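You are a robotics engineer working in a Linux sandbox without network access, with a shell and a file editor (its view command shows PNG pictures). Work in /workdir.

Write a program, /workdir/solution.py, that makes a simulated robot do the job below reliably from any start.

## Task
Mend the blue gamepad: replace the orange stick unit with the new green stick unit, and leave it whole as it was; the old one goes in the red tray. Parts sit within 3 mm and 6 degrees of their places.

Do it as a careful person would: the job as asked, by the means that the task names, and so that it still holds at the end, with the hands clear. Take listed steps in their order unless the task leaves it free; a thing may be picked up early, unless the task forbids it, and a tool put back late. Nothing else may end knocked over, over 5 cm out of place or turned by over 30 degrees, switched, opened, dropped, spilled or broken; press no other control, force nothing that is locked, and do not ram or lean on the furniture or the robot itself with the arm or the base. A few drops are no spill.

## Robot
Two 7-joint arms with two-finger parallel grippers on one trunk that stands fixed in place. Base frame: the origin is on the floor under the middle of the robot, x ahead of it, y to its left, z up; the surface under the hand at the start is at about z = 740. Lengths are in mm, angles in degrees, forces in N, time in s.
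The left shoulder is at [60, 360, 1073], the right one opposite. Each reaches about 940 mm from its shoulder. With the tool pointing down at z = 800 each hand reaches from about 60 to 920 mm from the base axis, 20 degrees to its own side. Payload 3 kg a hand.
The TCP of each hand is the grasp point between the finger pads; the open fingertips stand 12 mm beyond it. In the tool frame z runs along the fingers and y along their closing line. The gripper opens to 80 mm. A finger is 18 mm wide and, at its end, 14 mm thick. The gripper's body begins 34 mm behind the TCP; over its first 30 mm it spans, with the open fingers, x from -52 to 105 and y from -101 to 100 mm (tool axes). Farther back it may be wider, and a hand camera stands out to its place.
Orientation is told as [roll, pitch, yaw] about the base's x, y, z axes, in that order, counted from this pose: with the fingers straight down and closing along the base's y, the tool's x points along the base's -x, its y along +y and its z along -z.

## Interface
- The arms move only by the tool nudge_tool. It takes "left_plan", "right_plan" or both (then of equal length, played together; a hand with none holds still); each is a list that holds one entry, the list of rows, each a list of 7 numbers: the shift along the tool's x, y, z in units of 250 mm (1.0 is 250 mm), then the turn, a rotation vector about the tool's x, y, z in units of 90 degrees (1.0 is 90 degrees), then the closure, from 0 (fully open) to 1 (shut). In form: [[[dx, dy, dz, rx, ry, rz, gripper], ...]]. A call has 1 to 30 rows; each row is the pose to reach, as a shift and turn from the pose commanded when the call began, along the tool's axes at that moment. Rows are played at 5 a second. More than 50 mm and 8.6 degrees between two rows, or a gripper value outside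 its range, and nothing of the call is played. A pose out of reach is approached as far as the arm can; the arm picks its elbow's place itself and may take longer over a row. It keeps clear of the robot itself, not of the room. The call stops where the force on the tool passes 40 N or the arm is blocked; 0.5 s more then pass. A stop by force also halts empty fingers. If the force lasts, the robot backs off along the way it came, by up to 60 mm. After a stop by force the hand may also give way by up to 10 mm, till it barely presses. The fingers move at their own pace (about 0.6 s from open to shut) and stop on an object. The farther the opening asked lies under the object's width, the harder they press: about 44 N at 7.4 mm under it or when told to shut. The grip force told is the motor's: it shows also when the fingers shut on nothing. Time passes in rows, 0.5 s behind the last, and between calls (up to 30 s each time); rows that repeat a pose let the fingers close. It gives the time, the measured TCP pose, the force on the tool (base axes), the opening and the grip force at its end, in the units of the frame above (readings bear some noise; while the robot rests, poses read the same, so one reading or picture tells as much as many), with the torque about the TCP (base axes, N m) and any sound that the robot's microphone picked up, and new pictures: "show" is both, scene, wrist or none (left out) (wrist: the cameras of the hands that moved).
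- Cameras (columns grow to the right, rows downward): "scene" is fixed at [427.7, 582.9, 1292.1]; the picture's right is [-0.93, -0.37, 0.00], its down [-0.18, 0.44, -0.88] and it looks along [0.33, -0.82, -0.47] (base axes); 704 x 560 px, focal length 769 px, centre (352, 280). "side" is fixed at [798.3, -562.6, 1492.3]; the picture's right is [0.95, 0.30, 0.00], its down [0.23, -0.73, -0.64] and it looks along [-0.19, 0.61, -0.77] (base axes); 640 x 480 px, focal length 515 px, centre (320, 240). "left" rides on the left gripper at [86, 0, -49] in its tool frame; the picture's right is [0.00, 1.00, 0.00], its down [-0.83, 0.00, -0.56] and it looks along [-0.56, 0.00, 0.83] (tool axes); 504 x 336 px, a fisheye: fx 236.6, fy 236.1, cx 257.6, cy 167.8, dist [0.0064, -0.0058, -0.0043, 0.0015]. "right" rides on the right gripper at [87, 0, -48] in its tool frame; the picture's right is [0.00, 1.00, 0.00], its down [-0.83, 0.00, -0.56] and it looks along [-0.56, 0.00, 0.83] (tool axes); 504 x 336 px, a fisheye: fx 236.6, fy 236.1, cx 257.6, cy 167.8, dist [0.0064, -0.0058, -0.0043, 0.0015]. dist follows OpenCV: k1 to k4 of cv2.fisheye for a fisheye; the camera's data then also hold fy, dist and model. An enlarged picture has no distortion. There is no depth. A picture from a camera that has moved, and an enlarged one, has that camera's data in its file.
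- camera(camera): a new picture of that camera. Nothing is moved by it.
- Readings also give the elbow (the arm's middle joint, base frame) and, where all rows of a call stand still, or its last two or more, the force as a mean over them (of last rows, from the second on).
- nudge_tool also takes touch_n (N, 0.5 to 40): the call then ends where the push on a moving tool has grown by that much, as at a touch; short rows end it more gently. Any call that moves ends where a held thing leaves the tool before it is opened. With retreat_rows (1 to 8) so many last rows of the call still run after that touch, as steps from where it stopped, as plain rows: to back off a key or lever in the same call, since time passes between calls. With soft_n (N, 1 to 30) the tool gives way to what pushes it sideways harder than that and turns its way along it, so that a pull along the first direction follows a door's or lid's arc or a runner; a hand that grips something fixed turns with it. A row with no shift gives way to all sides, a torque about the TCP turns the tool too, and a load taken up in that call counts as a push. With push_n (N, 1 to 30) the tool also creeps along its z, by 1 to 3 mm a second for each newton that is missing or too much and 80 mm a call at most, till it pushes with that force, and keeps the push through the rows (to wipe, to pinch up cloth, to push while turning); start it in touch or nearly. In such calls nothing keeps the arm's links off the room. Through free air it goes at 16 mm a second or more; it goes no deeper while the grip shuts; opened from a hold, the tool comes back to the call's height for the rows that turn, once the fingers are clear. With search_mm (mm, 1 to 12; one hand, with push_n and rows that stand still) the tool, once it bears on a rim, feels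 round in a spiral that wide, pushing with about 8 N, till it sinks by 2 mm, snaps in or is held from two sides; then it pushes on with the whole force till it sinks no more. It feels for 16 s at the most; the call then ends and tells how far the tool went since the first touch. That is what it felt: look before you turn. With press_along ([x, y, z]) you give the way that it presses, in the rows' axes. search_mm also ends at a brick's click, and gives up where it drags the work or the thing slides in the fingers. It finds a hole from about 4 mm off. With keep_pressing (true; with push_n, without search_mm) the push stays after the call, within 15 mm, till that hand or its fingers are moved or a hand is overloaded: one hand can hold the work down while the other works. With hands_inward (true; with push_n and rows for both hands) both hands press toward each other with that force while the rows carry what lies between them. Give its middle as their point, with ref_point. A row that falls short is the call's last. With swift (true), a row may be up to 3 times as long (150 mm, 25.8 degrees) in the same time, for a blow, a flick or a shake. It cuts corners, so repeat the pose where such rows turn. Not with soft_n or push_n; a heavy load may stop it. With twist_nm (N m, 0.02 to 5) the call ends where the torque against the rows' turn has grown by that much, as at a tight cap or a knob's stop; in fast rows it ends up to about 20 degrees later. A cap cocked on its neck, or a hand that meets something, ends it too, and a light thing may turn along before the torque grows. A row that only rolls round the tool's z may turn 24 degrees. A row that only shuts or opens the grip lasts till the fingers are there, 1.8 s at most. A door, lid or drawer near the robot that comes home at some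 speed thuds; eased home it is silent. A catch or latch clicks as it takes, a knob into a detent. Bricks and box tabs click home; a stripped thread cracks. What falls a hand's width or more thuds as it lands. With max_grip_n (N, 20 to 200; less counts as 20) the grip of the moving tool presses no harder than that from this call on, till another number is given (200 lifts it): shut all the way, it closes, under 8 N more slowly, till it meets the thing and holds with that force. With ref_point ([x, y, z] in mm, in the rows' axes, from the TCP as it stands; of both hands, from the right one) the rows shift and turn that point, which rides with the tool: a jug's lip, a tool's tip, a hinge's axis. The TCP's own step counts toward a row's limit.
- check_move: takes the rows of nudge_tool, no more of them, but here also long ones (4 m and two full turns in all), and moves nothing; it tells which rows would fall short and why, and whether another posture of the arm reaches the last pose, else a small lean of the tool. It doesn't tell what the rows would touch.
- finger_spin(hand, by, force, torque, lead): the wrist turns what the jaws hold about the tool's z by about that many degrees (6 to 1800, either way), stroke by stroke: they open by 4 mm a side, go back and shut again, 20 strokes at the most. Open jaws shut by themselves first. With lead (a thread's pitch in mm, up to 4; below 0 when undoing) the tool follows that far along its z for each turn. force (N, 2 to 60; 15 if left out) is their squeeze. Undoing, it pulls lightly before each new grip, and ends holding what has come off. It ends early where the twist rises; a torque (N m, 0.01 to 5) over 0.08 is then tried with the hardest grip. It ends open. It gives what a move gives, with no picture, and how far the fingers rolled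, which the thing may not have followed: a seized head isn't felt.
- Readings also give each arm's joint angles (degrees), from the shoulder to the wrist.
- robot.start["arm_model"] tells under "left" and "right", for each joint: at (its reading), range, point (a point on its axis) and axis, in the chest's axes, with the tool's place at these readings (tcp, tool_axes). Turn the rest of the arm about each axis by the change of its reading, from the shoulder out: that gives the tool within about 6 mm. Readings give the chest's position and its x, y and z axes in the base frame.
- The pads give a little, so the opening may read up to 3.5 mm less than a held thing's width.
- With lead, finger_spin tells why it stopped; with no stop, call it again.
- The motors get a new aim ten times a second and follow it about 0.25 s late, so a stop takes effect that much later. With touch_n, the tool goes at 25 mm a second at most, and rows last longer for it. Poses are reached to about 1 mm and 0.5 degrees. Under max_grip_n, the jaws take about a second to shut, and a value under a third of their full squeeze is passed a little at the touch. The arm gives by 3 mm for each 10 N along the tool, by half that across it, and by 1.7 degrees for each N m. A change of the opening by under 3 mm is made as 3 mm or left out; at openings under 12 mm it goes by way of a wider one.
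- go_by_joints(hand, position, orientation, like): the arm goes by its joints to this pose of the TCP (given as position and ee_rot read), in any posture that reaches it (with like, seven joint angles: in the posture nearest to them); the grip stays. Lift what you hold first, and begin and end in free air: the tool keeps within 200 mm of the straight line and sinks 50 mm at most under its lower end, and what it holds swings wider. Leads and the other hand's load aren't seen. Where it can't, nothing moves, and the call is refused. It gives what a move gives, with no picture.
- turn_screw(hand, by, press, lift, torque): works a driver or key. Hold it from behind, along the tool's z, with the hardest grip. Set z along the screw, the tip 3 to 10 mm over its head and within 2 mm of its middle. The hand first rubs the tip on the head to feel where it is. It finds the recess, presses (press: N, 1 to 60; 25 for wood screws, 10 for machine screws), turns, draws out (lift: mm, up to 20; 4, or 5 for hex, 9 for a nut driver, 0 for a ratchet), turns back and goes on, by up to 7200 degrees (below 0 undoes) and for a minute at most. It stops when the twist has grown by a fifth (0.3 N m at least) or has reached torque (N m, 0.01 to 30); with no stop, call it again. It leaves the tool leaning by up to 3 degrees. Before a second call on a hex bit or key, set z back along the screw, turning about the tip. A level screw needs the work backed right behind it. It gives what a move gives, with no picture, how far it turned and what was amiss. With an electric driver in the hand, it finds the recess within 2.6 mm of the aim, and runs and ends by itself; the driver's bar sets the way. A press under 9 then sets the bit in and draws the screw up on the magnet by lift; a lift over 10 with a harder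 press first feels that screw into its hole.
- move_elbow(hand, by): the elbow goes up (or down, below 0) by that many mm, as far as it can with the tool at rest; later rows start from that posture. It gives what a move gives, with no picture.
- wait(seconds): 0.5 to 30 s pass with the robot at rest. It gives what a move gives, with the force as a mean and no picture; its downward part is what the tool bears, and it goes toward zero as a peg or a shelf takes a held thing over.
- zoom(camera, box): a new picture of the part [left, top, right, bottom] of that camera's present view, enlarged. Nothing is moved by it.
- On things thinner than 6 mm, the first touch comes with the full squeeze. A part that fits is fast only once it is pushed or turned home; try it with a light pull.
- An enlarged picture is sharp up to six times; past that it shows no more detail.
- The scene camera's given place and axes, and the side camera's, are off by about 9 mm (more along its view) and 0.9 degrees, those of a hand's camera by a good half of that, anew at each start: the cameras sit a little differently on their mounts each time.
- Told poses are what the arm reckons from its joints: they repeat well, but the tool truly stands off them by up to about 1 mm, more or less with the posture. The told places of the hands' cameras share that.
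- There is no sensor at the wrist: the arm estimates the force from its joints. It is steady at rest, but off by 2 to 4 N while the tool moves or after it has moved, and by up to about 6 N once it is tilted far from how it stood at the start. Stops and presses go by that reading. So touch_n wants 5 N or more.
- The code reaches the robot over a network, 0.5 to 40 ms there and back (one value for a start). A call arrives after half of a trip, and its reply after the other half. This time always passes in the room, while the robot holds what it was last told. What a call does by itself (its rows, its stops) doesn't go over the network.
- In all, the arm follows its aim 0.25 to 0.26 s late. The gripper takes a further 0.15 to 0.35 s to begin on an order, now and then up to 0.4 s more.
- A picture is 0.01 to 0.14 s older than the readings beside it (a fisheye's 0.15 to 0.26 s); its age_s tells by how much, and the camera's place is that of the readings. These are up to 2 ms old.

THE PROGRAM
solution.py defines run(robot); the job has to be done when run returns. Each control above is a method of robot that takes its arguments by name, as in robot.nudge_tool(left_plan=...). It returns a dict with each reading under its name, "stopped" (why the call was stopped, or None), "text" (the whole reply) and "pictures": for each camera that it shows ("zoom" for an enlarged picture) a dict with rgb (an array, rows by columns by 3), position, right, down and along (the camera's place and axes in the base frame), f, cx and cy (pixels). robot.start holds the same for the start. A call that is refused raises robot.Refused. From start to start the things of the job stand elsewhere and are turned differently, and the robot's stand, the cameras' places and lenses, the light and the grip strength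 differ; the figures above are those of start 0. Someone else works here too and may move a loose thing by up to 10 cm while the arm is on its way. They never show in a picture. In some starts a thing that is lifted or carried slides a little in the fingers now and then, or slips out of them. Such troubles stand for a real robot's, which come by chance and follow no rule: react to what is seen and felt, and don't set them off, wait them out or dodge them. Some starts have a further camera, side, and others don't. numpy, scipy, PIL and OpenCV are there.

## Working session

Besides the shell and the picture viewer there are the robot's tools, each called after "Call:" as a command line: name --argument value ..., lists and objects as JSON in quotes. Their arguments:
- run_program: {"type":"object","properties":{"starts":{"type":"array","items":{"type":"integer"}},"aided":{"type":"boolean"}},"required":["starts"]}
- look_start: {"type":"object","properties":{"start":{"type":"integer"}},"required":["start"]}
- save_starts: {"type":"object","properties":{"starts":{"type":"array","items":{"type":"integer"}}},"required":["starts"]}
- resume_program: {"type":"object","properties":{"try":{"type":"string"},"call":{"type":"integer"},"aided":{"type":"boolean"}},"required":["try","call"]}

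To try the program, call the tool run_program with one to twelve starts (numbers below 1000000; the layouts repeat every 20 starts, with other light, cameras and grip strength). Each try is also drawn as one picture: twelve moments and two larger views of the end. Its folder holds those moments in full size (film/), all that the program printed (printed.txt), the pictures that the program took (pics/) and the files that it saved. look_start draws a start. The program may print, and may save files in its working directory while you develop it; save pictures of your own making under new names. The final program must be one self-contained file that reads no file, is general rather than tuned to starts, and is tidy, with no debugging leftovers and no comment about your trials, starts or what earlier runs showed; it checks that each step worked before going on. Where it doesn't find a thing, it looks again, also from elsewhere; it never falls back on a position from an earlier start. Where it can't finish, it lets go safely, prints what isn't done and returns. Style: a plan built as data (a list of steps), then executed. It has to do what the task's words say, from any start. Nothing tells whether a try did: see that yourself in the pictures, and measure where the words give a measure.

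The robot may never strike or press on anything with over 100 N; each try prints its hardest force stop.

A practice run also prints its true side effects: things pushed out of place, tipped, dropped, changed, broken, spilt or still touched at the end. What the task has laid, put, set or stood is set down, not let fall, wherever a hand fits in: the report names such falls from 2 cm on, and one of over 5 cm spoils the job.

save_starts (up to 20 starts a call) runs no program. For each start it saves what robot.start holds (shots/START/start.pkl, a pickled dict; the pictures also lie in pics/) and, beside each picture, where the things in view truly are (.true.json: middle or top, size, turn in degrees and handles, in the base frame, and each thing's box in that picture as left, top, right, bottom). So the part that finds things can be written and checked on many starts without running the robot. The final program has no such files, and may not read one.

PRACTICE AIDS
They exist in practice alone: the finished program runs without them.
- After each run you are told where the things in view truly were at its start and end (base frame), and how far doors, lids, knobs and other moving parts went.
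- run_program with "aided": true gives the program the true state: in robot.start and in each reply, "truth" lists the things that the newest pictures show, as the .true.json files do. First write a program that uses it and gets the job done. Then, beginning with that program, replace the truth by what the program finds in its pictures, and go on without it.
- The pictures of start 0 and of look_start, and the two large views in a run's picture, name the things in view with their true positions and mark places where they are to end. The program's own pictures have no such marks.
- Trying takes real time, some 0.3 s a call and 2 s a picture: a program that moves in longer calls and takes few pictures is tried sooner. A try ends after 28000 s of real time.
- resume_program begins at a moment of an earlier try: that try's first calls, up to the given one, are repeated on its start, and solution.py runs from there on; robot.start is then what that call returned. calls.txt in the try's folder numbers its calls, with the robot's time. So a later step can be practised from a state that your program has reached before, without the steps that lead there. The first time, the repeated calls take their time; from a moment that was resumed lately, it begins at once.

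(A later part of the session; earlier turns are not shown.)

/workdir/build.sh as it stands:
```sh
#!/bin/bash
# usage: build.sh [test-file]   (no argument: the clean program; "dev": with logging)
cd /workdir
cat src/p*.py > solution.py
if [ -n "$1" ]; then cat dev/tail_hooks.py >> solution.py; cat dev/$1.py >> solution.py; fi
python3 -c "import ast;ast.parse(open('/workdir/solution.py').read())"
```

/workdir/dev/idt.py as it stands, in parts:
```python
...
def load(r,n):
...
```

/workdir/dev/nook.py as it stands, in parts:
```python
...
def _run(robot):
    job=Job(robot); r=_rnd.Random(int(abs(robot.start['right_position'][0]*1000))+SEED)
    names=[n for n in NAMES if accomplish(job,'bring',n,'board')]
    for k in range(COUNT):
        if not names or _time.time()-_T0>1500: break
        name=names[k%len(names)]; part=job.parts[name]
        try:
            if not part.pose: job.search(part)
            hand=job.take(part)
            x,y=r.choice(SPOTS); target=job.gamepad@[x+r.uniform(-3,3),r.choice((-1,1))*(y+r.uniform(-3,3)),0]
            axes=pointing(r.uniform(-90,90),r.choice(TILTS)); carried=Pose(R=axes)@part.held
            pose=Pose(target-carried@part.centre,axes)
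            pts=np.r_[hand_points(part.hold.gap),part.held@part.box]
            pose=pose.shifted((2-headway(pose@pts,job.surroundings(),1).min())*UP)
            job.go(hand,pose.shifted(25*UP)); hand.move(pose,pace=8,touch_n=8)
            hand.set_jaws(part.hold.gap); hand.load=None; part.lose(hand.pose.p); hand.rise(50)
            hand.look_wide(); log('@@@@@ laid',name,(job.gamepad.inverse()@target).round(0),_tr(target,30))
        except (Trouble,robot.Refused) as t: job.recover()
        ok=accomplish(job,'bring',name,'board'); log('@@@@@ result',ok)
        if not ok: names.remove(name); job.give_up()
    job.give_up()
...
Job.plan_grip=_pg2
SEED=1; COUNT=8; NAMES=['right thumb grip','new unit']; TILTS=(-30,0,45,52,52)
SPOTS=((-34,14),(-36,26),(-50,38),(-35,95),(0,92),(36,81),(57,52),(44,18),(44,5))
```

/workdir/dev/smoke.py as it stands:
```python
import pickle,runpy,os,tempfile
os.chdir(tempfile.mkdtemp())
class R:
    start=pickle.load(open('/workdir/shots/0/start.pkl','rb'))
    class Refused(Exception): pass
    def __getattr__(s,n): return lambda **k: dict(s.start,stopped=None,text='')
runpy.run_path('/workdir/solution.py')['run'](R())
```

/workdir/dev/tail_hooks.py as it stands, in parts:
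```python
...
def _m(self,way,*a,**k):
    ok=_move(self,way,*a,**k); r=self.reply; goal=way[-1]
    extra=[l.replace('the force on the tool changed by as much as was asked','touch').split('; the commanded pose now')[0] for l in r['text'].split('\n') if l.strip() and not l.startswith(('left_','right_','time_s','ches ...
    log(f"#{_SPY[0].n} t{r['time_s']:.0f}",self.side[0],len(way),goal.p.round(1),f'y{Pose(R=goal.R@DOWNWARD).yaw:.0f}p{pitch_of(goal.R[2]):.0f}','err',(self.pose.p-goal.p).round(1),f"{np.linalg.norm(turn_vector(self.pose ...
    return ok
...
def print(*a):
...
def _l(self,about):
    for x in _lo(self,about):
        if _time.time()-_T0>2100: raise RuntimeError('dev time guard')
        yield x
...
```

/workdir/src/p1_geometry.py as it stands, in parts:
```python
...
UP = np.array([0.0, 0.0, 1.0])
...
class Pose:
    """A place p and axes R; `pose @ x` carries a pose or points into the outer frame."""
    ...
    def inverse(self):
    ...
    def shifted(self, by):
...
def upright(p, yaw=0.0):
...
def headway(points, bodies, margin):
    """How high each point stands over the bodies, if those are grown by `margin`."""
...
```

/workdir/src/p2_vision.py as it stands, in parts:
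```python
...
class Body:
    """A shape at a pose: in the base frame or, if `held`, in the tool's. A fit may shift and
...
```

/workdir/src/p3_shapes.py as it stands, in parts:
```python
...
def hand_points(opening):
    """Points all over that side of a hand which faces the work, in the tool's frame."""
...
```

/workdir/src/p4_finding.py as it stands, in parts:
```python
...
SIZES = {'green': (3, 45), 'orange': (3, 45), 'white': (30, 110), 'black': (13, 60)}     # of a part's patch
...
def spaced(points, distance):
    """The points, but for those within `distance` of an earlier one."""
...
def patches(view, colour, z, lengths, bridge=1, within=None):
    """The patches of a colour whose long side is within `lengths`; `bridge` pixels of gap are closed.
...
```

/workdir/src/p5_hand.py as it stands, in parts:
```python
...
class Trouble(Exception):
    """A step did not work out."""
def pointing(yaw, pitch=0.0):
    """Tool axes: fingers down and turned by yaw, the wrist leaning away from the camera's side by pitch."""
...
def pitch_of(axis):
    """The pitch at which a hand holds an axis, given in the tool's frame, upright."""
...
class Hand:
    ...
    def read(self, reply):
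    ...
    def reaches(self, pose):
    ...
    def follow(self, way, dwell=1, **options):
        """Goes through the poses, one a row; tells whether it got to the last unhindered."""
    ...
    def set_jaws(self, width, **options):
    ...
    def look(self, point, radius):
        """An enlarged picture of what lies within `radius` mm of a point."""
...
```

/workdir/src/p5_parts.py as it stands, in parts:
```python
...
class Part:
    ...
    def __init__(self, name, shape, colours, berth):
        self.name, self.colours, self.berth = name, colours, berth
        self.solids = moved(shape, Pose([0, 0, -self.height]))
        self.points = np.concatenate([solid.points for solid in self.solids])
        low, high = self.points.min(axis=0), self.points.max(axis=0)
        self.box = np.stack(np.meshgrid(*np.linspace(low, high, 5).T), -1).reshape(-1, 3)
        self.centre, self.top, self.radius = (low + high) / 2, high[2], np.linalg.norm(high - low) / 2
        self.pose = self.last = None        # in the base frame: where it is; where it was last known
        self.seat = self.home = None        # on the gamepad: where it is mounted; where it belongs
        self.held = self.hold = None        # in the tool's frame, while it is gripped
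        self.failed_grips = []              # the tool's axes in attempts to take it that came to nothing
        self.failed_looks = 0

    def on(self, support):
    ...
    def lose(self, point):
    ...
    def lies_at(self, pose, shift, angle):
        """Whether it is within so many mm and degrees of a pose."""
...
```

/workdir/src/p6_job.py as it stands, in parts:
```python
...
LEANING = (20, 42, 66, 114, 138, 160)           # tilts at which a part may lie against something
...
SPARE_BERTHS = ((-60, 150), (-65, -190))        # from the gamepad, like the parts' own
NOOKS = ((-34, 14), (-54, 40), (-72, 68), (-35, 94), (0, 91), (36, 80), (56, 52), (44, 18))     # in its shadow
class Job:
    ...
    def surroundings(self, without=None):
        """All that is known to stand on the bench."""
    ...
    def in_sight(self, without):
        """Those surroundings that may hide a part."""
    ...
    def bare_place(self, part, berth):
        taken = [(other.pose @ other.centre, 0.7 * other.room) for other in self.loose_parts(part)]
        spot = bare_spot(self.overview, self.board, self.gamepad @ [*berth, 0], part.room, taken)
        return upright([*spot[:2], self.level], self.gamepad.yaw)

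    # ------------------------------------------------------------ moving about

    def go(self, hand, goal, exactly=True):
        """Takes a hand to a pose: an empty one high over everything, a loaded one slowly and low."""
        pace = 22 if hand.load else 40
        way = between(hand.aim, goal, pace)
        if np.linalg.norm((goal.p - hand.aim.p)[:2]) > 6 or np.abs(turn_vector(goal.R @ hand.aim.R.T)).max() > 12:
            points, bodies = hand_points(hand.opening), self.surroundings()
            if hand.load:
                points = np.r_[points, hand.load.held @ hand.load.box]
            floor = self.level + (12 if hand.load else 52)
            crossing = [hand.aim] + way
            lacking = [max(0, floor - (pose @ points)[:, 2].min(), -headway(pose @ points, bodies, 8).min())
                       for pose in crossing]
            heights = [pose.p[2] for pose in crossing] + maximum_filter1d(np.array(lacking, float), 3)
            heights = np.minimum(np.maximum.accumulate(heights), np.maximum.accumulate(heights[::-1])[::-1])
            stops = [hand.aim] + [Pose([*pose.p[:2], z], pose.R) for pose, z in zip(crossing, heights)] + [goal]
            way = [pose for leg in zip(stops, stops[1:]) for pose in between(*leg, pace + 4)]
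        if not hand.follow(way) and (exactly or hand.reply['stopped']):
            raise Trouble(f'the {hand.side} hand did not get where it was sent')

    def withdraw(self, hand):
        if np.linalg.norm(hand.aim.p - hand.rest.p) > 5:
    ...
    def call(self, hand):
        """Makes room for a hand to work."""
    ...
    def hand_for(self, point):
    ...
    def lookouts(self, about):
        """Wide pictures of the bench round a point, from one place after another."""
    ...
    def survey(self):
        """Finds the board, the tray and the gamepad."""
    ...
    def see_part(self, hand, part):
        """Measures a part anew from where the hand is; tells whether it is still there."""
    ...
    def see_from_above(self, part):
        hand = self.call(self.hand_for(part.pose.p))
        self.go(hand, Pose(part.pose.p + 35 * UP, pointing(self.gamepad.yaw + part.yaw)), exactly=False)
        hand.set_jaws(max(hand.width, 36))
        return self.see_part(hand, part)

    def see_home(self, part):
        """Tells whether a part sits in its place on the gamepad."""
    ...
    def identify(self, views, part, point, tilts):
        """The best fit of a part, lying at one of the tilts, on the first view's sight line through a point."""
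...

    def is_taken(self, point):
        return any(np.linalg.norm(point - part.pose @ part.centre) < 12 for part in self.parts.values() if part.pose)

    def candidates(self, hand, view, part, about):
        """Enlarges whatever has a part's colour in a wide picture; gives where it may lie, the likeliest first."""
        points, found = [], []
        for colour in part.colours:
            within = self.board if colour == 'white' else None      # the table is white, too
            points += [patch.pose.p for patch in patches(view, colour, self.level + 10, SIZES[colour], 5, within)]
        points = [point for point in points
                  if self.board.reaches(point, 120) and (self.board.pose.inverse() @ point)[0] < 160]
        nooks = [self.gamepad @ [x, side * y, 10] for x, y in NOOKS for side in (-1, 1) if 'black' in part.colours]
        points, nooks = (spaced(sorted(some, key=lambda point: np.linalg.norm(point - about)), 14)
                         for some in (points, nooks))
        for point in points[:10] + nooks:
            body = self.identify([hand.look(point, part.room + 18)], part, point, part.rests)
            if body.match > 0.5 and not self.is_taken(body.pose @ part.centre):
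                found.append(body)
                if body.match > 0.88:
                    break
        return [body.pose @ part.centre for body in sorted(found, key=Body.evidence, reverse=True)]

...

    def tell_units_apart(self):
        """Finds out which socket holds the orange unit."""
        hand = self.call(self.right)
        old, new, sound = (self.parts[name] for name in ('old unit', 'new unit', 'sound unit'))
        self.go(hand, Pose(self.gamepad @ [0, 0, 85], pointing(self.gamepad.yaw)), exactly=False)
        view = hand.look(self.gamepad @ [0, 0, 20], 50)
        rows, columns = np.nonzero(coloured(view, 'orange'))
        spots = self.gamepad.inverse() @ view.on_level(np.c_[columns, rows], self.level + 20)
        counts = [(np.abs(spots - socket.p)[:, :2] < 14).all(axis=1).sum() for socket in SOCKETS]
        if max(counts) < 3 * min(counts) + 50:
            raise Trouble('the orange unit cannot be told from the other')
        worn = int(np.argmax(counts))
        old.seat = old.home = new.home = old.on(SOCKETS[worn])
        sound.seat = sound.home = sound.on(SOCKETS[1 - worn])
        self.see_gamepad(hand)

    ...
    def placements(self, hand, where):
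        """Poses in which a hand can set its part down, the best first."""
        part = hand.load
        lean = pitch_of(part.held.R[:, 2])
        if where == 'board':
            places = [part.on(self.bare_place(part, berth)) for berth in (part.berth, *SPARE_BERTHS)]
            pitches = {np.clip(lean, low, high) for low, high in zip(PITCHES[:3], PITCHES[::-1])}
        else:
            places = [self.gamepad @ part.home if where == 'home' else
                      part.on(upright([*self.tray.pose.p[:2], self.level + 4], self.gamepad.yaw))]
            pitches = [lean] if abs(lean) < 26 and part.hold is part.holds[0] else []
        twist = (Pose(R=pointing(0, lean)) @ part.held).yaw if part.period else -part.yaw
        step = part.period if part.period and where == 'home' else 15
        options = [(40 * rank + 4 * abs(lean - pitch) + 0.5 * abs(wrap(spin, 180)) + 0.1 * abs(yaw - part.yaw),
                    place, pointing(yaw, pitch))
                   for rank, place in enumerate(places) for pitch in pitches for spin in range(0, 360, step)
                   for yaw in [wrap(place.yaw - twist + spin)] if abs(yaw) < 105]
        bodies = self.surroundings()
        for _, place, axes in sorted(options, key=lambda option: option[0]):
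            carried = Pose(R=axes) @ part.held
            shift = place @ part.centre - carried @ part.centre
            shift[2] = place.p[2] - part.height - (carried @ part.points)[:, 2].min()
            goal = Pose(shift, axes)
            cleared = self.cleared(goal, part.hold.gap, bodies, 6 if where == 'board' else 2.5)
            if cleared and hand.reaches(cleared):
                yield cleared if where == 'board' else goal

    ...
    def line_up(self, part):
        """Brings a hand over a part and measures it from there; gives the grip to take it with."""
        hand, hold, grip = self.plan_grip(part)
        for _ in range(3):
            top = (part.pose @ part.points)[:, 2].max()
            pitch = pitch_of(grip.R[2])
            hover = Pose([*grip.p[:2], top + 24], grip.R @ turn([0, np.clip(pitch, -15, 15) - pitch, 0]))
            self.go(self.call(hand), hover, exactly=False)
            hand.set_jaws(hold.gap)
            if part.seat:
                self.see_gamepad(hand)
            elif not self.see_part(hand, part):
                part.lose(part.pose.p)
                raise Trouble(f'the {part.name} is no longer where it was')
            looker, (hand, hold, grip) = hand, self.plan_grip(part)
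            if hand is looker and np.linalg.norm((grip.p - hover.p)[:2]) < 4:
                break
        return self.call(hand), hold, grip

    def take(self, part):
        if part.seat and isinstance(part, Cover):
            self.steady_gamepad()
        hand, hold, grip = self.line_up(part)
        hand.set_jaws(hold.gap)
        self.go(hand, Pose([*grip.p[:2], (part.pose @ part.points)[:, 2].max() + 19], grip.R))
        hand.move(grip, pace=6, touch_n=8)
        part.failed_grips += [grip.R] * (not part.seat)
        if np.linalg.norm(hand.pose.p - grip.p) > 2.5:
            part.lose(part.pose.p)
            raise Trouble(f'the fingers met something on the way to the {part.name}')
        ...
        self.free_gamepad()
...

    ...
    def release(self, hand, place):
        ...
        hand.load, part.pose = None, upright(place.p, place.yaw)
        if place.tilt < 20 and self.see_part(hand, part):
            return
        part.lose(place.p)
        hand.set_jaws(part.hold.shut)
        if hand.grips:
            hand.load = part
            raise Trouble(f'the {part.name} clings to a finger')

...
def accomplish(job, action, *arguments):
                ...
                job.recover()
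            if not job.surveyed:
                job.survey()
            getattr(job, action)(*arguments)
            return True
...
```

```bash
cd /workdir && L=runs/038_start12/log.txt; grep -A1 'examine' $L | grep -B1 ident | grep -v '^--' | cut -c1-110 | paste - - | cut -c1-170; python3 dev/jb.py 4 320 038_start12= r23 r33 r34 r54 r63 r64 038_start8= r25 r26
```

```text
  view 15 right examine:new_unit<search	     ident 0.99/334 [ 721.3 -135.3  760.8] y97 t0 green[722,-137,761]y-173t0 2.0s
  view 50 right examine:right_thumb_grip<search	     ident 0.56/107 [641.5 -45.6 776.7] y124 t177  1.7s
  view 52 right examine:right_thumb_grip<search	     ident 0.51/162 [619.9 -54.4 793.1] y66 t97  1.6s
  view 80 right examine:right_thumb_grip<search	     ident 0.00/71 [643.3 -44.4 767.2] y3 t9  1.9s
  view 82 right examine:right_thumb_grip<search	     ident 0.55/106 [641.2 -45.8 776.6] y66 t175  2.1s
  view 86 right examine:right_thumb_grip<search	     ident 0.55/120 [ 680.1 -105.3  755.9] y134 t171 black[680,-108,755]y-155t64 1.7s
  view 115 right examine:right_thumb_grip<search	     ident 0.60/131 [624.2 -81.4 790.4] y-14 t167 black[626,-83,787]y-91t0 orange[626,-83,772]y-91t0 1.9s
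  view 117 right examine:right_thumb_grip<search	     ident 0.61/114 [641.3 -45.5 776.8] y88 t177  1.4s
  view 144 right examine:right_thumb_grip<search	     ident 0.57/120 [ 680.2 -105.2  755.8] y141 t171 black[680,-108,755]y-155t64 1.6s
  view 146 right examine:right_thumb_grip<search	     ident 0.62/129 [624.9 -81.7 789.9] y-96 t173 black[626,-83,787]y-91t0 orange[626,-83,772]y-91t0 2.2s
```

View /workdir/pics/t.png

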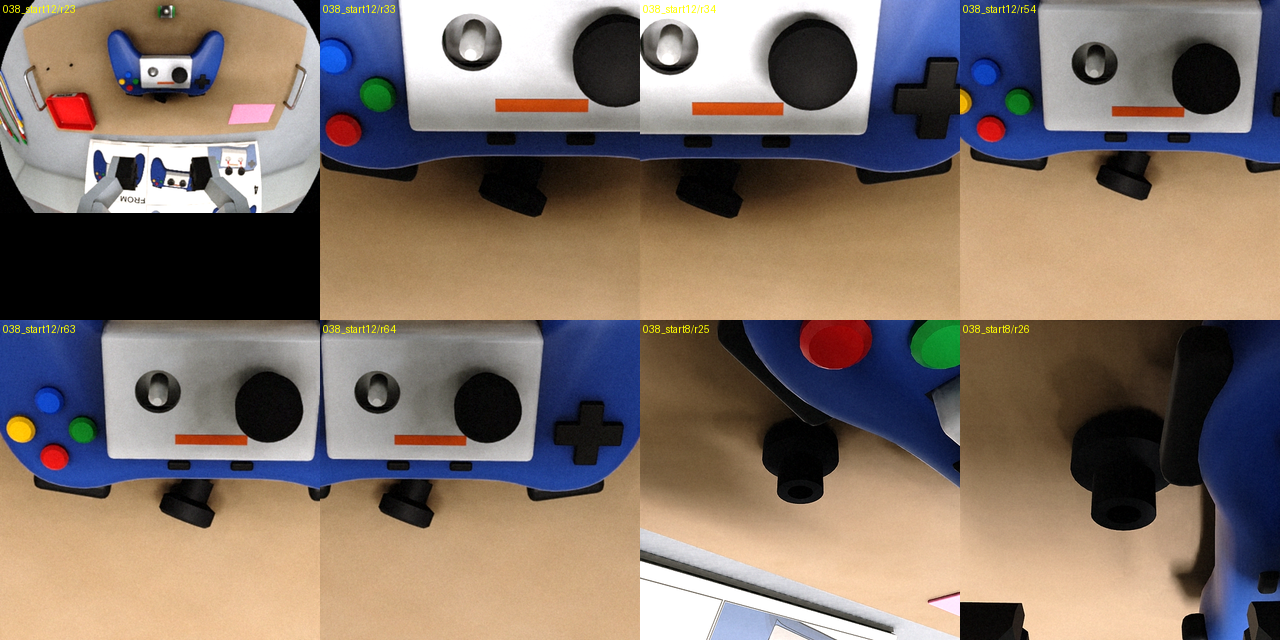

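```bash
cd /workdir && cat dev/idt.py dev/idshow.py dev/ideval.py; ls runs/038_start12/i085.pkl runs/038_start12/i143.pkl
```

```text
import sys; sys.path.insert(0,'/workdir/dev')
from jb import *
def load(r,n):
    a=pickle.load(open(f'{rundir(r)}/i{n:03d}.pkl','rb')); st=[state(r,k) for k in a['n']]; j=st[-1][0]
    return j,[s[2] for s in st],j.parts[a['part']],a['point']
def truth(v,part,c,r=30):
    key={'cover':'stick cover','old unit':'orange stick','new unit':'green stick','sound unit':'green stick'}.get(part.name,'thumb')
    ts=[t for t in v.d['truth'] if key in t['name'] and np.linalg.norm(np.array(t['centre'])-c)<r]
    return min(ts,key=lambda t:np.linalg.norm(np.array(t['centre'])-c)) if ts else None
if __name__=='__main__':
    import cProfile,pstats
    j,vs,part,pt=load('029_start15',89)
    cProfile.run('b=j.identify(vs,part,pt,part.rests)','/tmp/prof'); pstats.Stats('/tmp/prof').sort_stats('tottime').print_stats(8)
import sys; sys.path.insert(0,'/workdir/dev')
from idt import *
ims=[]
for a in sys.argv[3:]:
    if '=' in a: r=a.rstrip('='); continue
    j,vs,part,pt=load(r,int(a)); b=j.identify(vs,part,pt,part.rests)
    if len(vs)==2 and b.match<0.85: b=max(b,j.identify(vs,part,pt,(20,42,66,114,138,160)),key=Body.evidence)
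    for v in vs: ims.append((f'{a} {b.match:.2f} t{b.pose.tilt:.0f}',shown(v,b,j.in_sight(part),1,None,1.5)))
mont(ims,int(sys.argv[1]),(int(sys.argv[2]),)*2)
import sys; sys.path.insert(0,'/workdir/dev')
from idt import *
def cases(runs,two=None):
    for r in runs:
        for f in sorted(glob.glob(f'/workdir/runs/{r}/i*.pkl')):
            a=pickle.load(open(f,'rb'))
            if isinstance(a['n'],list) and (two is None or (len(a['n'])==2)==two): yield r,int(f[-7:-4]),a
def one(c):
    r,n,a=c; j,vs,part,pt=load(r,n); t0=time.process_time()
    b=j.identify(vs,part,pt,part.rests)
    m0=b.match
    if len(vs)==2 and b.match<0.85: b=max(b,j.identify(vs,part,pt,(20,42,66,114,138,160)),key=Body.evidence)
    cen=b.pose@part.centre; t=truth(vs[-1],part,cen,18)
    return f"{r[4:]}/{n} {part.name[:5]:5} {m0:.2f} {b.match:.2f}/{b.seen} t{b.pose.tilt:.0f} "+(f"err {np.linalg.norm(cen-t['centre']):.1f} true t{t['tilt']}" if t else 'FALSE')+f' {time.process_time()-t0:.0f}s'
if __name__=='__main__':
    from multiprocessing import Pool
    cs=list(cases(sys.argv[2:],sys.argv[1]=='2')); seen=[]; keep=[]
    for c in cs:
        k=(c[0],c[2]['part'],tuple((c[2]['point']/8).round()))
        if k not in seen and not (c[0]=='029_start15' and c[1]>112): seen.append(k); keep.append(c)
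    print(len(keep))
    with Pool(2) as p:
        for l in p.imap(one,keep): print(l,flush=True)
runs/038_start12/i085.pkl
runs/038_start12/i143.pkl
```

```bash
cd /workdir && python3 dev/idshow.py 4 320 038_start12= 85 143 && cat > /tmp/q.py <<'E'
import sys; sys.path.insert(0,'/workdir/dev')
from idt import *
j,vs,part,pt=load('038_start12',85); print(pt)
for t in part.rests:
    b=j.identify(vs,part,pt,[t]); print(t,round(b.match,2),b.seen,b.pose@part.centre,round(b.pose.tilt),b.pose.R[:,2], np.percentile(headway(b.pose @ part.box, j.surroundings(part), 0), 30))
E
python3 /tmp/q.py
```

```text
[ 677.77 -102.33  752.24]
0 0.42 113 [ 680.46 -100.24  751.77] 23 [-0.3  -0.26  0.92] 1.8222341152634722
66 0.53 100 [ 680.46 -105.58  752.16] 60 [-0.23  0.84  0.5 ] 1.652353941390401
90 0.55 121 [ 680.88 -101.82  754.44] 74 [-0.51  0.82  0.27] 3.3425228663034883
180 0.53 120 [ 680.09 -105.35  755.91] 171 [ 0.06  0.14 -0.99] 5.662119300046833
```

View /workdir/pics/t.png

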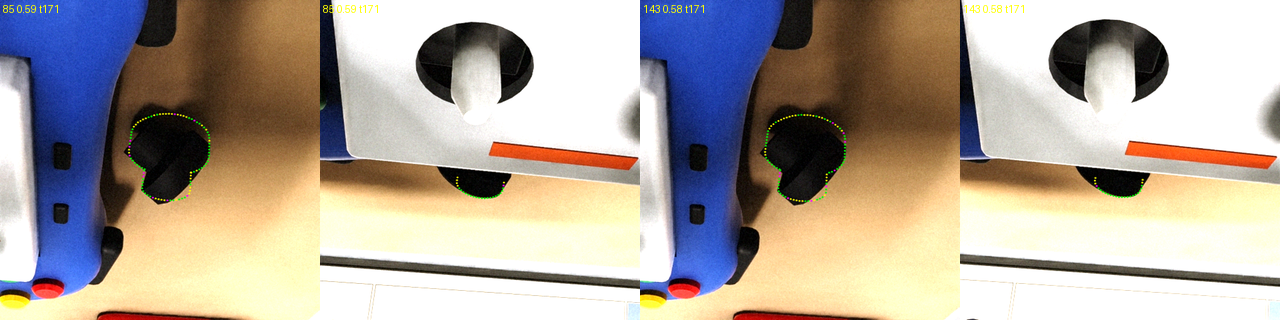

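```bash
cd /workdir && python3 - <<'E'
p='src/p6_job.py'; s=open(p).read()
def rep(a,b,n=1):
    global s
    assert s.count(a)==n,(a,s.count(a)); s=s.replace(a,b)
rep("""        return upright([*spot[:2], self.level], self.gamepad.yaw)
""","""        return upright([*spot[:2], self.level], self.gamepad.yaw + 70 * part.topples)
""")
rep("""    def go(self, hand, goal, exactly=True):""","""    def over_all(self, pose):
        \"\"\"The pose, raised until the hand clears everything, however far it opens or shuts.\"\"\"
        points = np.concatenate([hand_points(opening) for opening in (0, 28, 56, 80)])
        return pose.shifted(max(0, -headway(pose @ points, self.surroundings(), 5).min()) * UP)

    def go(self, hand, goal, exactly=True):""")
rep("""        if not hand.follow(way) and (exactly or hand.reply['stopped']):
""","""        if not hand.follow(way) and (exactly or hand.reply['stopped']):
            if hand.grips or not hand.load:
                self.surveyed = False
""")
rep("""        self.go(hand, Pose(part.pose.p + 35 * UP, pointing(self.gamepad.yaw + part.yaw)), exactly=False)
""","""        pose = Pose(part.pose.p + 35 * UP, pointing(self.gamepad.yaw + part.yaw))
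        self.go(hand, self.over_all(pose), exactly=False)
""")
a=s.index("    def candidates(self"); b=s.index("    def tell_units_apart")
s=s[:a]+'''    def candidates(self, hand, view, part, about, ruled_out):
        """Enlarges whatever has a part's colour in a wide picture, and for a black one the gamepad's shadow;
        gives where it may lie, the likeliest first."""
        points, found = [], []
        for colour in part.colours:
            within = self.board if colour == 'white' else None      # the table is white, too
            points += [patch.pose.p for patch in patches(view, colour, self.level + 10, SIZES[colour], 5, within)]
        points = [point for point in points
                  if self.board.reaches(point, 120) and (self.board.pose.inverse() @ point)[0] < 160]
        nooks = [self.gamepad @ [x, side * y, 10] for x, y in NOOKS for side in (-1, 1) if 'black' in part.colours]
        points, nooks = (spaced(sorted(some, key=lambda point: np.linalg.norm(point - about)), 14)
                         for some in (points, nooks))
        for point in points[:10] + nooks[:8]:
            body = self.identify([hand.look(point, part.room + 18)], part, point, part.rests)
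            if body.match > 0.5 and not self.is_taken(body.pose @ part.centre, ruled_out):
                found.append(body)
                if body.match > 0.88:
                    break
        return spaced([body.pose @ part.centre for body in sorted(found, key=Body.evidence, reverse=True)], 12)

    def viewpoint(self, hand, part, point, yaw):
        """A pose for looking at a point from one side: as low as leaves the line of sight free."""
        for pitch, height in ((-15, 22), (0, 50), (15, 80)):
            pose = self.over_all(Pose(point + (part.radius + height) * UP, pointing(self.gamepad.yaw + yaw, pitch)))
            sight = np.linspace(point, (pose @ hand.camera.pose).p, 30)[3:]
            if headway(sight, self.in_sight(part), 6).min() > 0:
                break
        return pose

    def examine(self, part, point):
        """Looks at a point from close by and from two sides; gives the part's pose if it lies there."""
        hand, views = self.call(self.hand_for(point)), []
        for yaw in ((-45, 45), (-80, 10), (-10, 80))[part.failed_looks % 3]:
            self.go(hand, self.viewpoint(hand, part, point, yaw), exactly=False)
            hand.set_jaws(80)
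            views.append(hand.look(point, part.room + 10))
        body = self.identify(views, part, point, part.rests)
        for tilts in (part.rests, LEANING):
            if 0.45 < body.match < 0.85:
                body = max(body, self.identify(views, part, body.pose @ part.centre, tilts), key=Body.evidence)
        if body.match > 0.7 and not self.is_taken(body.pose @ part.centre):
            return body.pose
        part.failed_looks += 1
        return None

    def search(self, part):
        """Looks over the bench for a part whose place is not known."""
        about = self.gamepad @ [20, 50, 60] if part.last is None else np.r_[part.last[:2], self.level]
        if part.home and np.linalg.norm((about - self.gamepad @ part.home.p)[:2]) < 10 and self.see_home(part):
            return
        ruled_out = []
        for hand, view in self.lookouts(about):
            for point in self.candidates(hand, view, part, about, ruled_out)[:3]:
                part.pose = self.examine(part, point)
                if part.pose:
                    standing = part.on(upright([*part.pose.p[:2], self.level], part.pose.yaw))
                    if part.lies_at(standing, 2, 5):
                        part.pose = standing
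                    return
                ruled_out = ruled_out[-4:] + [point]
        self.surveyed = False
        raise Trouble(f'the {part.name} is nowhere to be seen')

'''+s[b:]
rep("""    def is_taken(self, point):
        return any(np.linalg.norm(point - part.pose @ part.centre) < 12 for part in self.parts.values() if part.pose)
""","""    def is_taken(self, point, further=()):
        \"\"\"Whether a point is where another part lies, or one of some further points.\"\"\"
        known = [part.pose @ part.centre for part in self.parts.values() if part.pose]
        return any(np.linalg.norm(point - other) < 12 for other in (*known, *further))
""")
rep("""            places = [part.on(self.bare_place(part, berth)) for berth in (part.berth, *SPARE_BERTHS)]
""","""            berths = np.roll((part.berth, *SPARE_BERTHS), -part.topples, axis=0)
            places = [part.on(self.bare_place(part, berth)) for berth in berths]
""")
rep("""            self.go(self.call(hand), hover, exactly=False)
""","""            self.go(self.call(hand), self.over_all(hover), exactly=False)
""")
rep("""        self.go(hand, Pose([*grip.p[:2], (part.pose @ part.points)[:, 2].max() + 19], grip.R))
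""","""        self.go(hand, self.over_all(Pose([*grip.p[:2], (part.pose @ part.points)[:, 2].max() + 19], grip.R)))
""")
rep("""        if place.tilt < 20 and self.see_part(hand, part):
            return
        part.lose(place.p)
""","""        if place.tilt < 20 and self.see_part(hand, part):
            part.topples = 0
            return
        part.topples += 1
        part.lose(place.p)
""")
rep("""            if not job.surveyed:
                job.survey()
""","""            if not job.surveyed or attempt % 3 == 2:
                job.survey()
""")
open(p,'w').write(s)
p='src/p5_parts.py'; s=open(p).read()
rep("""        self.failed_looks = 0
""","""        self.failed_looks = 0               # after each, it is looked at from other sides
        self.topples = 0                    # after each, it is set down elsewhere and turned otherwise
""")
open(p,'w').write(s)
p='dev/tail_hooks.py'; s=open(p).read()
rep("'joints allow' not in l]","'joints allow' not in l and 'stops so far' not in l]")
open(p,'w').write(s)
E
grep -n "def cleared" -B3 -A6 src/p6_job.py; grep -n "cleared(" src/p6_job.py; awk 'length>120' src/*.py; sed -i 's/SEED=1; COUNT=8/SEED=1; COUNT=6/; s/_T0>1500/_T0>1700/' dev/nook.py; sed -i 's/_T0>2100/_T0>2400/' dev/tail_hooks.py
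python3 - <<'E'
p='/workdir/dev/nook.py'; s=open(p).read()
s=s.replace("            job.go(hand,pose.shifted(25*UP));","            if not hand.reaches(pose): axes=pointing(r.choice((-85,85)),pitch_of(axes[2])); pose=Pose(target-Pose(R=axes)@part.held@part.centre,axes); pose=pose.shifted((2-headway(pose@pts,job.surroundings(),1).min())*UP)\n            job.go(hand,pose.shifted(25*UP));")
open(p,'w').write(s)
E
./build.sh && python3 dev/smoke.py | tail -1 | cut -c1-80; ./build.sh nook
```

```text
356-
357-    # ------------------------------------------------------------ choosing how to grip and to set down
358-
359:    def cleared(self, pose, opening, bodies, most):
360-        """The pose, raised by up to `most` mm so that the hand touches nothing; None if that is too little."""
361-        lacking = -headway(pose @ hand_points(opening), bodies, 0.8).min()
362-        return pose.shifted(max(lacking, 0) * UP) if lacking <= most else None
363-
364-    def ways_to_grip(self, part):
365-        """Hands, holds and tool axes for taking a part, the best first. One that lies askew is best
359:    def cleared(self, pose, opening, bodies, most):
398:                    grip = self.cleared(grip, hold.gap, bodies, 13 + 3 * narrow if askew else 3 + 3 * narrow)
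428:            cleared = self.cleared(goal, part.hold.gap, bodies, 6 if where == 'board' else 2.5)
Not done: stand the green unit ready; take off the right thumb grip; take off th
```

Call:
run_program --starts '[8,12]' --aided true

```text
start 8: the program ran to its end; ended at 412 s after 356 calls; force stops 0; side effects: none; picture: runs/039_start8/film.png
truly, at the start (base frame, mm): green stick unit middle [698.0, 62.0, 761.0], turned 86.0 degrees; black thumb grip middle [626.0, 68.0, 787.0], turned -90.0 degrees; black thumb grip middle [626.0, 33.0, 787.0], turned -90.0 degrees; stick cover middle [629.0, 50.0, 771.0], turned -90.0 degrees; mend tray top [710.0, -145.0, 750.0], turned -90.0 degrees; blue gamepad middle [622.0, 50.0, 760.0], turned -90.0 degrees; brown work board middle [650.0, 50.0, 762.0], turned -90.0 degrees; red tray middle [710.0, -145.0, 757.0], turned -90.0 degrees; yellow cloth middle [599.0, 601.0, 763.0], its own corners [[598.0, 608.0, 741.0], [569.0, 507.0, 741.0], [582.0, 577.0, 800.0], [620.0, 719.0, 741.0]], 22% lying open; blue jack plug middle [738.0, -376.0, 746.0], turned -90.0 degrees; blue gamepad leaflet middle [907.0, 25.0, 873.0], turned -89.0 degrees; blue patch lead middle [603.0, -478.0, 742.0]; yellow patch lead middle [628.0, -478.0, 742.0]; white patch lead middle [654.0, -478.0, 742.0]; yellow jack plug middle [766.0, -394.0, 746.0], turned -90.0 degrees; red patch lead middle [681.0, -478.0, 742.0]
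truly, at the end (base frame, mm): green stick unit middle [545.0, 52.0, 761.0], turned 90.0 degrees; green stick unit middle [624.0, 33.0, 772.0], turned -91.0 degrees; black thumb grip middle [624.0, 67.0, 787.0], turned -91.0 degrees; black thumb grip middle [568.0, 202.0, 754.0], turned 116.0 degrees; stick cover middle [627.0, 50.0, 771.0], turned -91.0 degrees; mend tray top [710.0, -145.0, 750.0], turned -90.0 degrees; blue patch lead middle [603.0, -478.0, 742.0]; yellow patch lead middle [628.0, -478.0, 742.0]; white patch lead middle [654.0, -478.0, 742.0]; yellow cloth middle [599.0, 601.0, 763.0], its own corners [[598.0, 608.0, 741.0], [569.0, 507.0, 741.0], [582.0, 577.0, 800.0], [620.0, 719.0, 741.0]], 22% lying open; red patch lead middle [681.0, -478.0, 742.0]; green patch lead middle [708.0, -478.0, 742.0]; blue jack plug middle [738.0, -376.0, 746.0], turned -90.0 degrees; yellow jack plug middle [766.0, -394.0, 746.0], turned -90.0 degrees; blue jack plug middle [738.0, -580.0, 746.0], turned -90.0 degrees; yellow jack plug middle [766.0, -562.0, 746.0], turned -90.0 degrees

start 12: the program ran to its end; ended at 633 s after 492 calls; force stops 0; side effects: none; picture: runs/039_start12/film.png
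truly, at the start (base frame, mm): green stick unit middle [722.0, -137.0, 761.0], turned -173.0 degrees; black thumb grip middle [626.0, -82.0, 787.0], turned -90.0 degrees; black thumb grip middle [626.0, -117.0, 787.0], turned -90.0 degrees; stick cover middle [629.0, -100.0, 771.0], turned -90.0 degrees; mend tray top [710.0, -295.0, 750.0], turned -90.0 degrees; blue gamepad middle [622.0, -100.0, 760.0], turned -90.0 degrees; brown work board middle [650.0, -100.0, 762.0], turned -90.0 degrees; blue gamepad leaflet middle [904.0, -75.0, 873.0], turned -92.0 degrees; red tray middle [710.0, -295.0, 757.0], turned -90.0 degrees; yellow cloth middle [599.0, 452.0, 763.0], its own corners [[597.0, 458.0, 741.0], [569.0, 357.0, 741.0], [582.0, 427.0, 800.0], [620.0, 570.0, 741.0]], 22% lying open
truly, at the end (base frame, mm): green stick unit middle [544.0, -99.0, 761.0], turned 90.0 degrees; green stick unit middle [626.0, -117.0, 772.0], turned -90.0 degrees; black thumb grip middle [626.0, -83.0, 787.0], turned -90.0 degrees; black thumb grip middle [677.0, -95.0, 755.0], turned 122.0 degrees; stick cover middle [629.0, -100.0, 771.0], turned -90.0 degrees; orange stick unit middle [626.0, -83.0, 772.0], turned -90.0 degrees; mend tray top [710.0, -295.0, 750.0], turned -90.0 degrees; blue gamepad middle [622.0, -100.0, 760.0], turned -90.0 degrees; brown work board middle [650.0, -100.0, 762.0], turned -90.0 degrees; yellow cloth middle [599.0, 452.0, 763.0], its own corners [[597.0, 458.0, 741.0], [569.0, 357.0, 741.0], [582.0, 427.0, 800.0], [620.0, 570.0, 741.0]], 22% lying open; blue gamepad leaflet middle [904.0, -75.0, 873.0], turned -92.0 degrees; red tray middle [710.0, -295.0, 757.0], turned -90.0 degrees
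RuntimeError: dev time guard
```

```bash
cd /workdir; for s in 8 12; do echo "## $s"; awk '/^  view/{v=$2; ex=($4 ~ /^examine/)} /@@@@@|!!!!!|^     plan/{print "v" v, $0} /ident/&&ex{print "v" v, $0}' runs/039_start$s/log.txt | cut -c1-150 | uniq -f1; done
```

```text
## 8
v6      plan right thumb grip right Hold(line=None, width=19, gap=36, shut=18.2, core=-3.5) tilt 0 [0. 0. 0.] 0.0s
v14      ident 0.98/331 [697.8  61.7 761.4] y176 t0 green[698,62,761]y86t0 1.6s
v14      plan new unit right Hold(line=None, width=5, gap=18, shut=0, core=1) tilt 0 [0. 0. 0.] 0.0s
v18      plan right thumb grip right Hold(line=None, width=19, gap=36, shut=18.2, core=-3.5) tilt 0 [0. 0. 0.] 0.0s
v21 @@@@@ laid right thumb grip [44. -5.  0.] black[698,33,754]y4t180
v25      ident 0.95/187 [698.   32.5 754.1] y-128 t180 black[698,33,754]y4t180 1.3s
v25      plan right thumb grip right Hold(line=None, width=19, gap=36, shut=18.2, core=-3.5) tilt 180 [ 5.3 -0.  14.6] 0.1s
v26      plan right thumb grip right Hold(line=None, width=19, gap=36, shut=18.2, core=-3.5) tilt 180 [ 5.2 -0.  14.3] 0.1s
v26 !!!!! the fingers met something on the way to the right thumb grip
v39      ident 0.97/186 [697.9  32.6 754.1] y179 t180 black[698,33,754]y4t180 1.7s
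v39      plan right thumb grip right Hold(line=None, width=19, gap=36, shut=18.2, core=-3.5) tilt 180 [ 5.5 -0.  14.9] 0.2s
v40      plan right thumb grip right Hold(line=None, width=19, gap=36, shut=18.2, core=-3.5) tilt 180 [ 5.3 -0.  14.6] 0.2s
v40 !!!!! the fingers met something on the way to the right thumb grip
v56      ident 0.95/186 [697.7  32.6 754.2] y-153 t180 black[698,33,754]y4t180 1.0s
v56      plan right thumb grip right Hold(line=None, width=19, gap=36, shut=18.2, core=-3.5) tilt 180 [ 0.  -0.  15.6] 0.4s
v57      plan right thumb grip right Hold(line=None, width=19, gap=36, shut=18.2, core=-3.5) tilt 180 [ 0.   0.  15.4] 0.4s
v57 !!!!! the fingers met something on the way to the right thumb grip
v71      ident 0.95/186 [697.6  32.8 754.3] y-117 t180 black[698,33,754]y4t180 1.4s
v71      plan right thumb grip right Hold(line=None, width=19, gap=36, shut=18.2, core=-3.5) tilt 180 [-9.1 -0.  13. ] 0.6s
v72      plan right thumb grip right Hold(line=None, width=19, gap=36, shut=18.2, core=-3.5) tilt 180 [-9.3 -0.  13.3] 0.7s
v94      ident 0.41/186 [ 602.1 -212.1  760.4] y35 t173  1.0s
v96      ident 0.90/170 [ 561.6 -174.3  754.9] y91 t58 black[561,-175,755]y-171t65 1.5s
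v96      plan right thumb grip right Hold(line=None, width=19, gap=36, shut=18.2, core=-3.5) tilt 58 [-4.3  0.1  0.9] 0.0s
v97      plan right thumb grip right Hold(line=None, width=19, gap=36, shut=18.2, core=-3.5) tilt 62 [-4.3  0.1  0.7] 0.0s
v100 @@@@@ result True
## 12
v6      plan right thumb grip right Hold(line=None, width=19, gap=36, shut=18.2, core=-3.5) tilt 0 [0. 0. 0.] 0.0s
v15      ident 0.99/334 [ 721.5 -135.3  760.8] y96 t0 green[722,-137,761]y-173t0 2.2s
v15      plan new unit right Hold(line=None, width=5, gap=18, shut=0, core=1) tilt 0 [0. 0. 0.] 0.0s
v19      plan right thumb grip right Hold(line=None, width=19, gap=36, shut=18.2, core=-3.5) tilt 0 [0. 0. 0.] 0.0s
v22 @@@@@ laid right thumb grip [47. -3.  0.] black[677,-95,755]y122t64
v42      ident 0.54/110 [641.6 -44.8 776.8] y32 t177  1.3s
v42      ident 0.56/109 [641.4 -44.8 776.8] y39 t175  1.0s
v42      ident 0.00/69 [643.7 -42.9 766.3] y-152 t21  3.7s
v44      ident 0.83/169 [676.3 -93.5 754.2] y19 t62 black[677,-95,755]y122t64 1.6s
v44      ident 0.83/168 [676.3 -93.4 754.1] y35 t62 black[677,-95,755]y122t64 1.5s
v44      ident 0.83/168 [676.3 -93.4 754.1] y35 t62 black[677,-95,755]y122t64 3.2s
v44      plan right thumb grip right Hold(line=None, width=19, gap=36, shut=18.2, core=-3.5) tilt 62 [-5.5  0.8  2.7] 0.1s
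v45      plan right thumb grip right Hold(line=None, width=19, gap=36, shut=18.2, core=-3.5) tilt 63 [-5.5  0.8  2.6] 0.0s
v45 !!!!! the fingers met something on the way to the right thumb grip
v64      ident 0.45/165 [623.3 -52.5 796.4] y-138 t95  1.6s
v64      ident 0.51/160 [622.8 -51.8 790.8] y-86 t49  1.2s
v64      ident 0.47/169 [623.4 -53.8 790.9] y125 t174  2.8s
v66      ident 0.58/133 [676.5 -94.4 756.5] y-3 t169 black[677,-95,755]y122t64 1.3s
v66      ident 0.58/131 [676.8 -95.  755.9] y-38 t169 black[677,-95,755]y122t64 1.2s
v66      ident 0.56/134 [676.4 -94.5 756.5] y-30 t167 black[677,-95,755]y122t64 2.3s
v68      ident 0.60/132 [680.6 -92.  750.5] y176 t64 black[677,-95,755]y122t64 1.2s
v68      ident 0.59/132 [680.5 -92.  750.5] y176 t63 black[677,-95,755]y122t64 1.3s
v68      ident 0.59/132 [680.5 -92.  750.5] y176 t63 black[677,-95,755]y122t64 2.1s
v89      ident 0.51/163 [ 596.5 -100.1  796.1] y119 t104  1.7s
v89      ident 0.41/174 [ 596.  -105.2  773.8] y-178 t83  0.9s
v89      ident 0.42/170 [ 597.5 -112.8  771. ] y-170 t116  2.0s
v91      ident 0.52/161 [ 679.3 -353.5  761.4] y1 t6  1.3s
v91      ident 0.54/153 [ 680.2 -353.2  760.8] y-1 t7  0.9s
v91      ident 0.61/159 [ 683.7 -351.5  760. ] y-83 t153  1.8s
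v93      ident 0.45/121 [ 639.9 -142.5  777.3] y-108 t84  1.7s
v93      ident 0.40/136 [ 638.7 -140.4  779.2] y122 t63  1.6s
v93      ident 0.40/136 [ 638.7 -140.4  779.2] y122 t63  3.1s
v108      ident 0.45/161 [621.1 -54.  791.5] y53 t89  1.9s
v108      ident 0.53/163 [621.1 -54.1 790.7] y58 t102  1.5s
v108      ident 0.55/160 [624.1 -49.7 790.9] y-90 t41  2.5s
v126      ident 0.63/130 [625.2 -81.  789.7] y-112 t171 black[626,-83,787]y-90t0 orange[626,-83,772]y-90t0 1.9s
v126      ident 0.49/126 [625.3 -81.7 794.9] y121 t178 black[626,-83,787]y-90t0 orange[626,-83,772]y-90t0 1.9s
v126      ident 0.00/111 [626.8 -80.5 788.3] y-143 t89 black[626,-83,787]y-90t0 orange[626,-83,772]y-90t0 3.5s
v128      ident 0.46/177 [696.3 162.6 756.1] y-2 t21  1.7s
v128      ident 0.45/174 [693.9 163.4 759. ] y-6 t21  1.6s
v128      ident 0.46/178 [694.4 163.6 758.8] y-90 t28  3.0s
v130      ident 0.00/105 [542.6 -93.2 744.3] y-3 t3 green[544,-99,761]y90t0 1.6s
v150      ident 0.67/121 [623.6 -82.9 790.8] y82 t147 black[626,-83,787]y-90t0 orange[626,-83,772]y-90t0 1.9s
v150      ident 0.00/87 [625.4 -81.7 786.2] y5 t1 black[626,-83,787]y-90t0 stick[629,-100,771]y-90t0 orange[626,-83,772]y-90t0 2.1s
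v150      ident 0.69/121 [623.4 -84.  791.5] y46 t141 black[626,-83,787]y-90t0 orange[626,-83,772]y-90t0 2.4s
v152      ident 0.56/133 [680.7 -92.2 750.9] y171 t63 black[677,-95,755]y122t64 1.7s
v152      ident 0.55/173 [680.4 -92.  751.8] y-4 t1 black[677,-95,755]y122t64 1.7s
v152      ident 0.59/136 [682.  -92.1 748.7] y-167 t62 black[677,-95,755]y122t64 2.2s
v154      ident 0.41/157 [ 608.1 -138.7  780.4] y-121 t76  1.3s
v175      ident 0.00/86 [ 543.9 -100.5  748. ] y-14 t107 green[544,-99,761]y90t0 1.6s
v177      ident 0.48/105 [641.4 -45.3 776.3] y12 t173  1.2s
v177      ident 0.00/65 [641.3 -45.8 769.5] y40 t55  1.0s
v177      ident 0.58/100 [641.3 -44.5 775.4] y-44 t164  3.1s
v179      ident 0.00/138 [ 717.2 -370.7  740.2] y-143 t84  0.9s
v179 !!!!! the right thumb grip is nowhere to be seen
v182     ok=accomplish(job,'bring',name,'board'); log('@@@@@ result',ok)
```

```bash
cd /workdir && for s in 8 12; do grep -B3 '!!!!! the fingers met' runs/039_start$s/log.txt | grep '^#' | cut -c1-170; echo; done; grep -A4 'view 72 ' runs/039_start8/log.txt | cut -c1-170; python3 dev/idshow.py 6 220 039_start12= 43 65 67 151 039_start8= 95
```

```text
#121 t146 r 1 [697.8  32.4 799.7] y90p-20 err [ 0.6 -0.7 -0. ] 0.3 F [-2 -4 -1] E [ 359 -290 1183] o 35.8 g 0.2  
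#122 t147 r 7 [697.8  32.4 761.6] y90p-20 err [-0.1 -0.6 24.4] 0.2 F [ 0 -2 -1] E [ 362 -288 1175] o 35.8 g 0.0 touch_n=8 ['stopped in row 5 (right hand): touch']
#164 t193 r 1 [697.5  32.2 799.8] y65p-20 err [ 0.2  0.3 -0.1] 0.2 F [-4 -2 -3] E [ 329 -235 1210] o 35.8 g 0.1  
#165 t195 r 7 [697.5  32.2 761.7] y65p-20 err [ 0.5 -0.1 12. ] 0.2 F [-3 -2 -1] E [ 336 -233 1193] o 35.8 g 0.2 touch_n=8 ['stopped in row 7 (right hand): touch']
#215 t248 r 1 [697.6  32.4 796.9] y90p0 err [-0.   0.5 -0.1] 0.2 F [ 0 -4 -1] E [ 333 -214 1177] o 35.8 g 0.1  
#216 t250 r 6 [697.6  32.4 761.7] y90p0 err [1.7 0.2 2. ] 0.4 F [ 3 -4  0] E [ 339 -212 1155] o 35.8 g 0.0 touch_n=8 

#161 t195 r 5 [680.2 -92.1 792. ] y5p35 err [ 0.4  0.6 -0.1] 0.4 F [ 1 -2 -2] E [ 369 -255 1064] o 36.5 g 0.0  
#162 t196 r 5 [680.2 -92.1 763.3] y5p35 err [-0.  -0.5 16.5] 0.2 F [ 3 -2 -1] E [ 366 -251 1044] o 36.5 g 0.0 touch_n=8 ['stopped in row 4 (right hand): touch']

  view 72 right see_part:right_thumb_grip<line_up
     fit 1.00/95 [697.7  32.6 746.6] y-82.1 t179.7  black[698,33,754]y4t180 0.1s
     plan right thumb grip right Hold(line=None, width=19, gap=36, shut=18.2, core=-3.5) tilt 180 [-9.3 -0.  13.3] 0.7s
#259 t299 r 5 [697.7  32.6 793.8] y-45p35 err [ 0.1 -0.2  0.5] 0.2 F [-1 -2 -4] E [ 360 -234 1102] o 36.2 g 0.1  
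#260 t301 r 6 [697.7  32.6 762.8] y-45p35 err [-0.2 -0.3 -0.7] 0.3 F [-3 -4 -2] E [ 361 -233 1074] o 36.2 g 0.0 touch_n=8 
```

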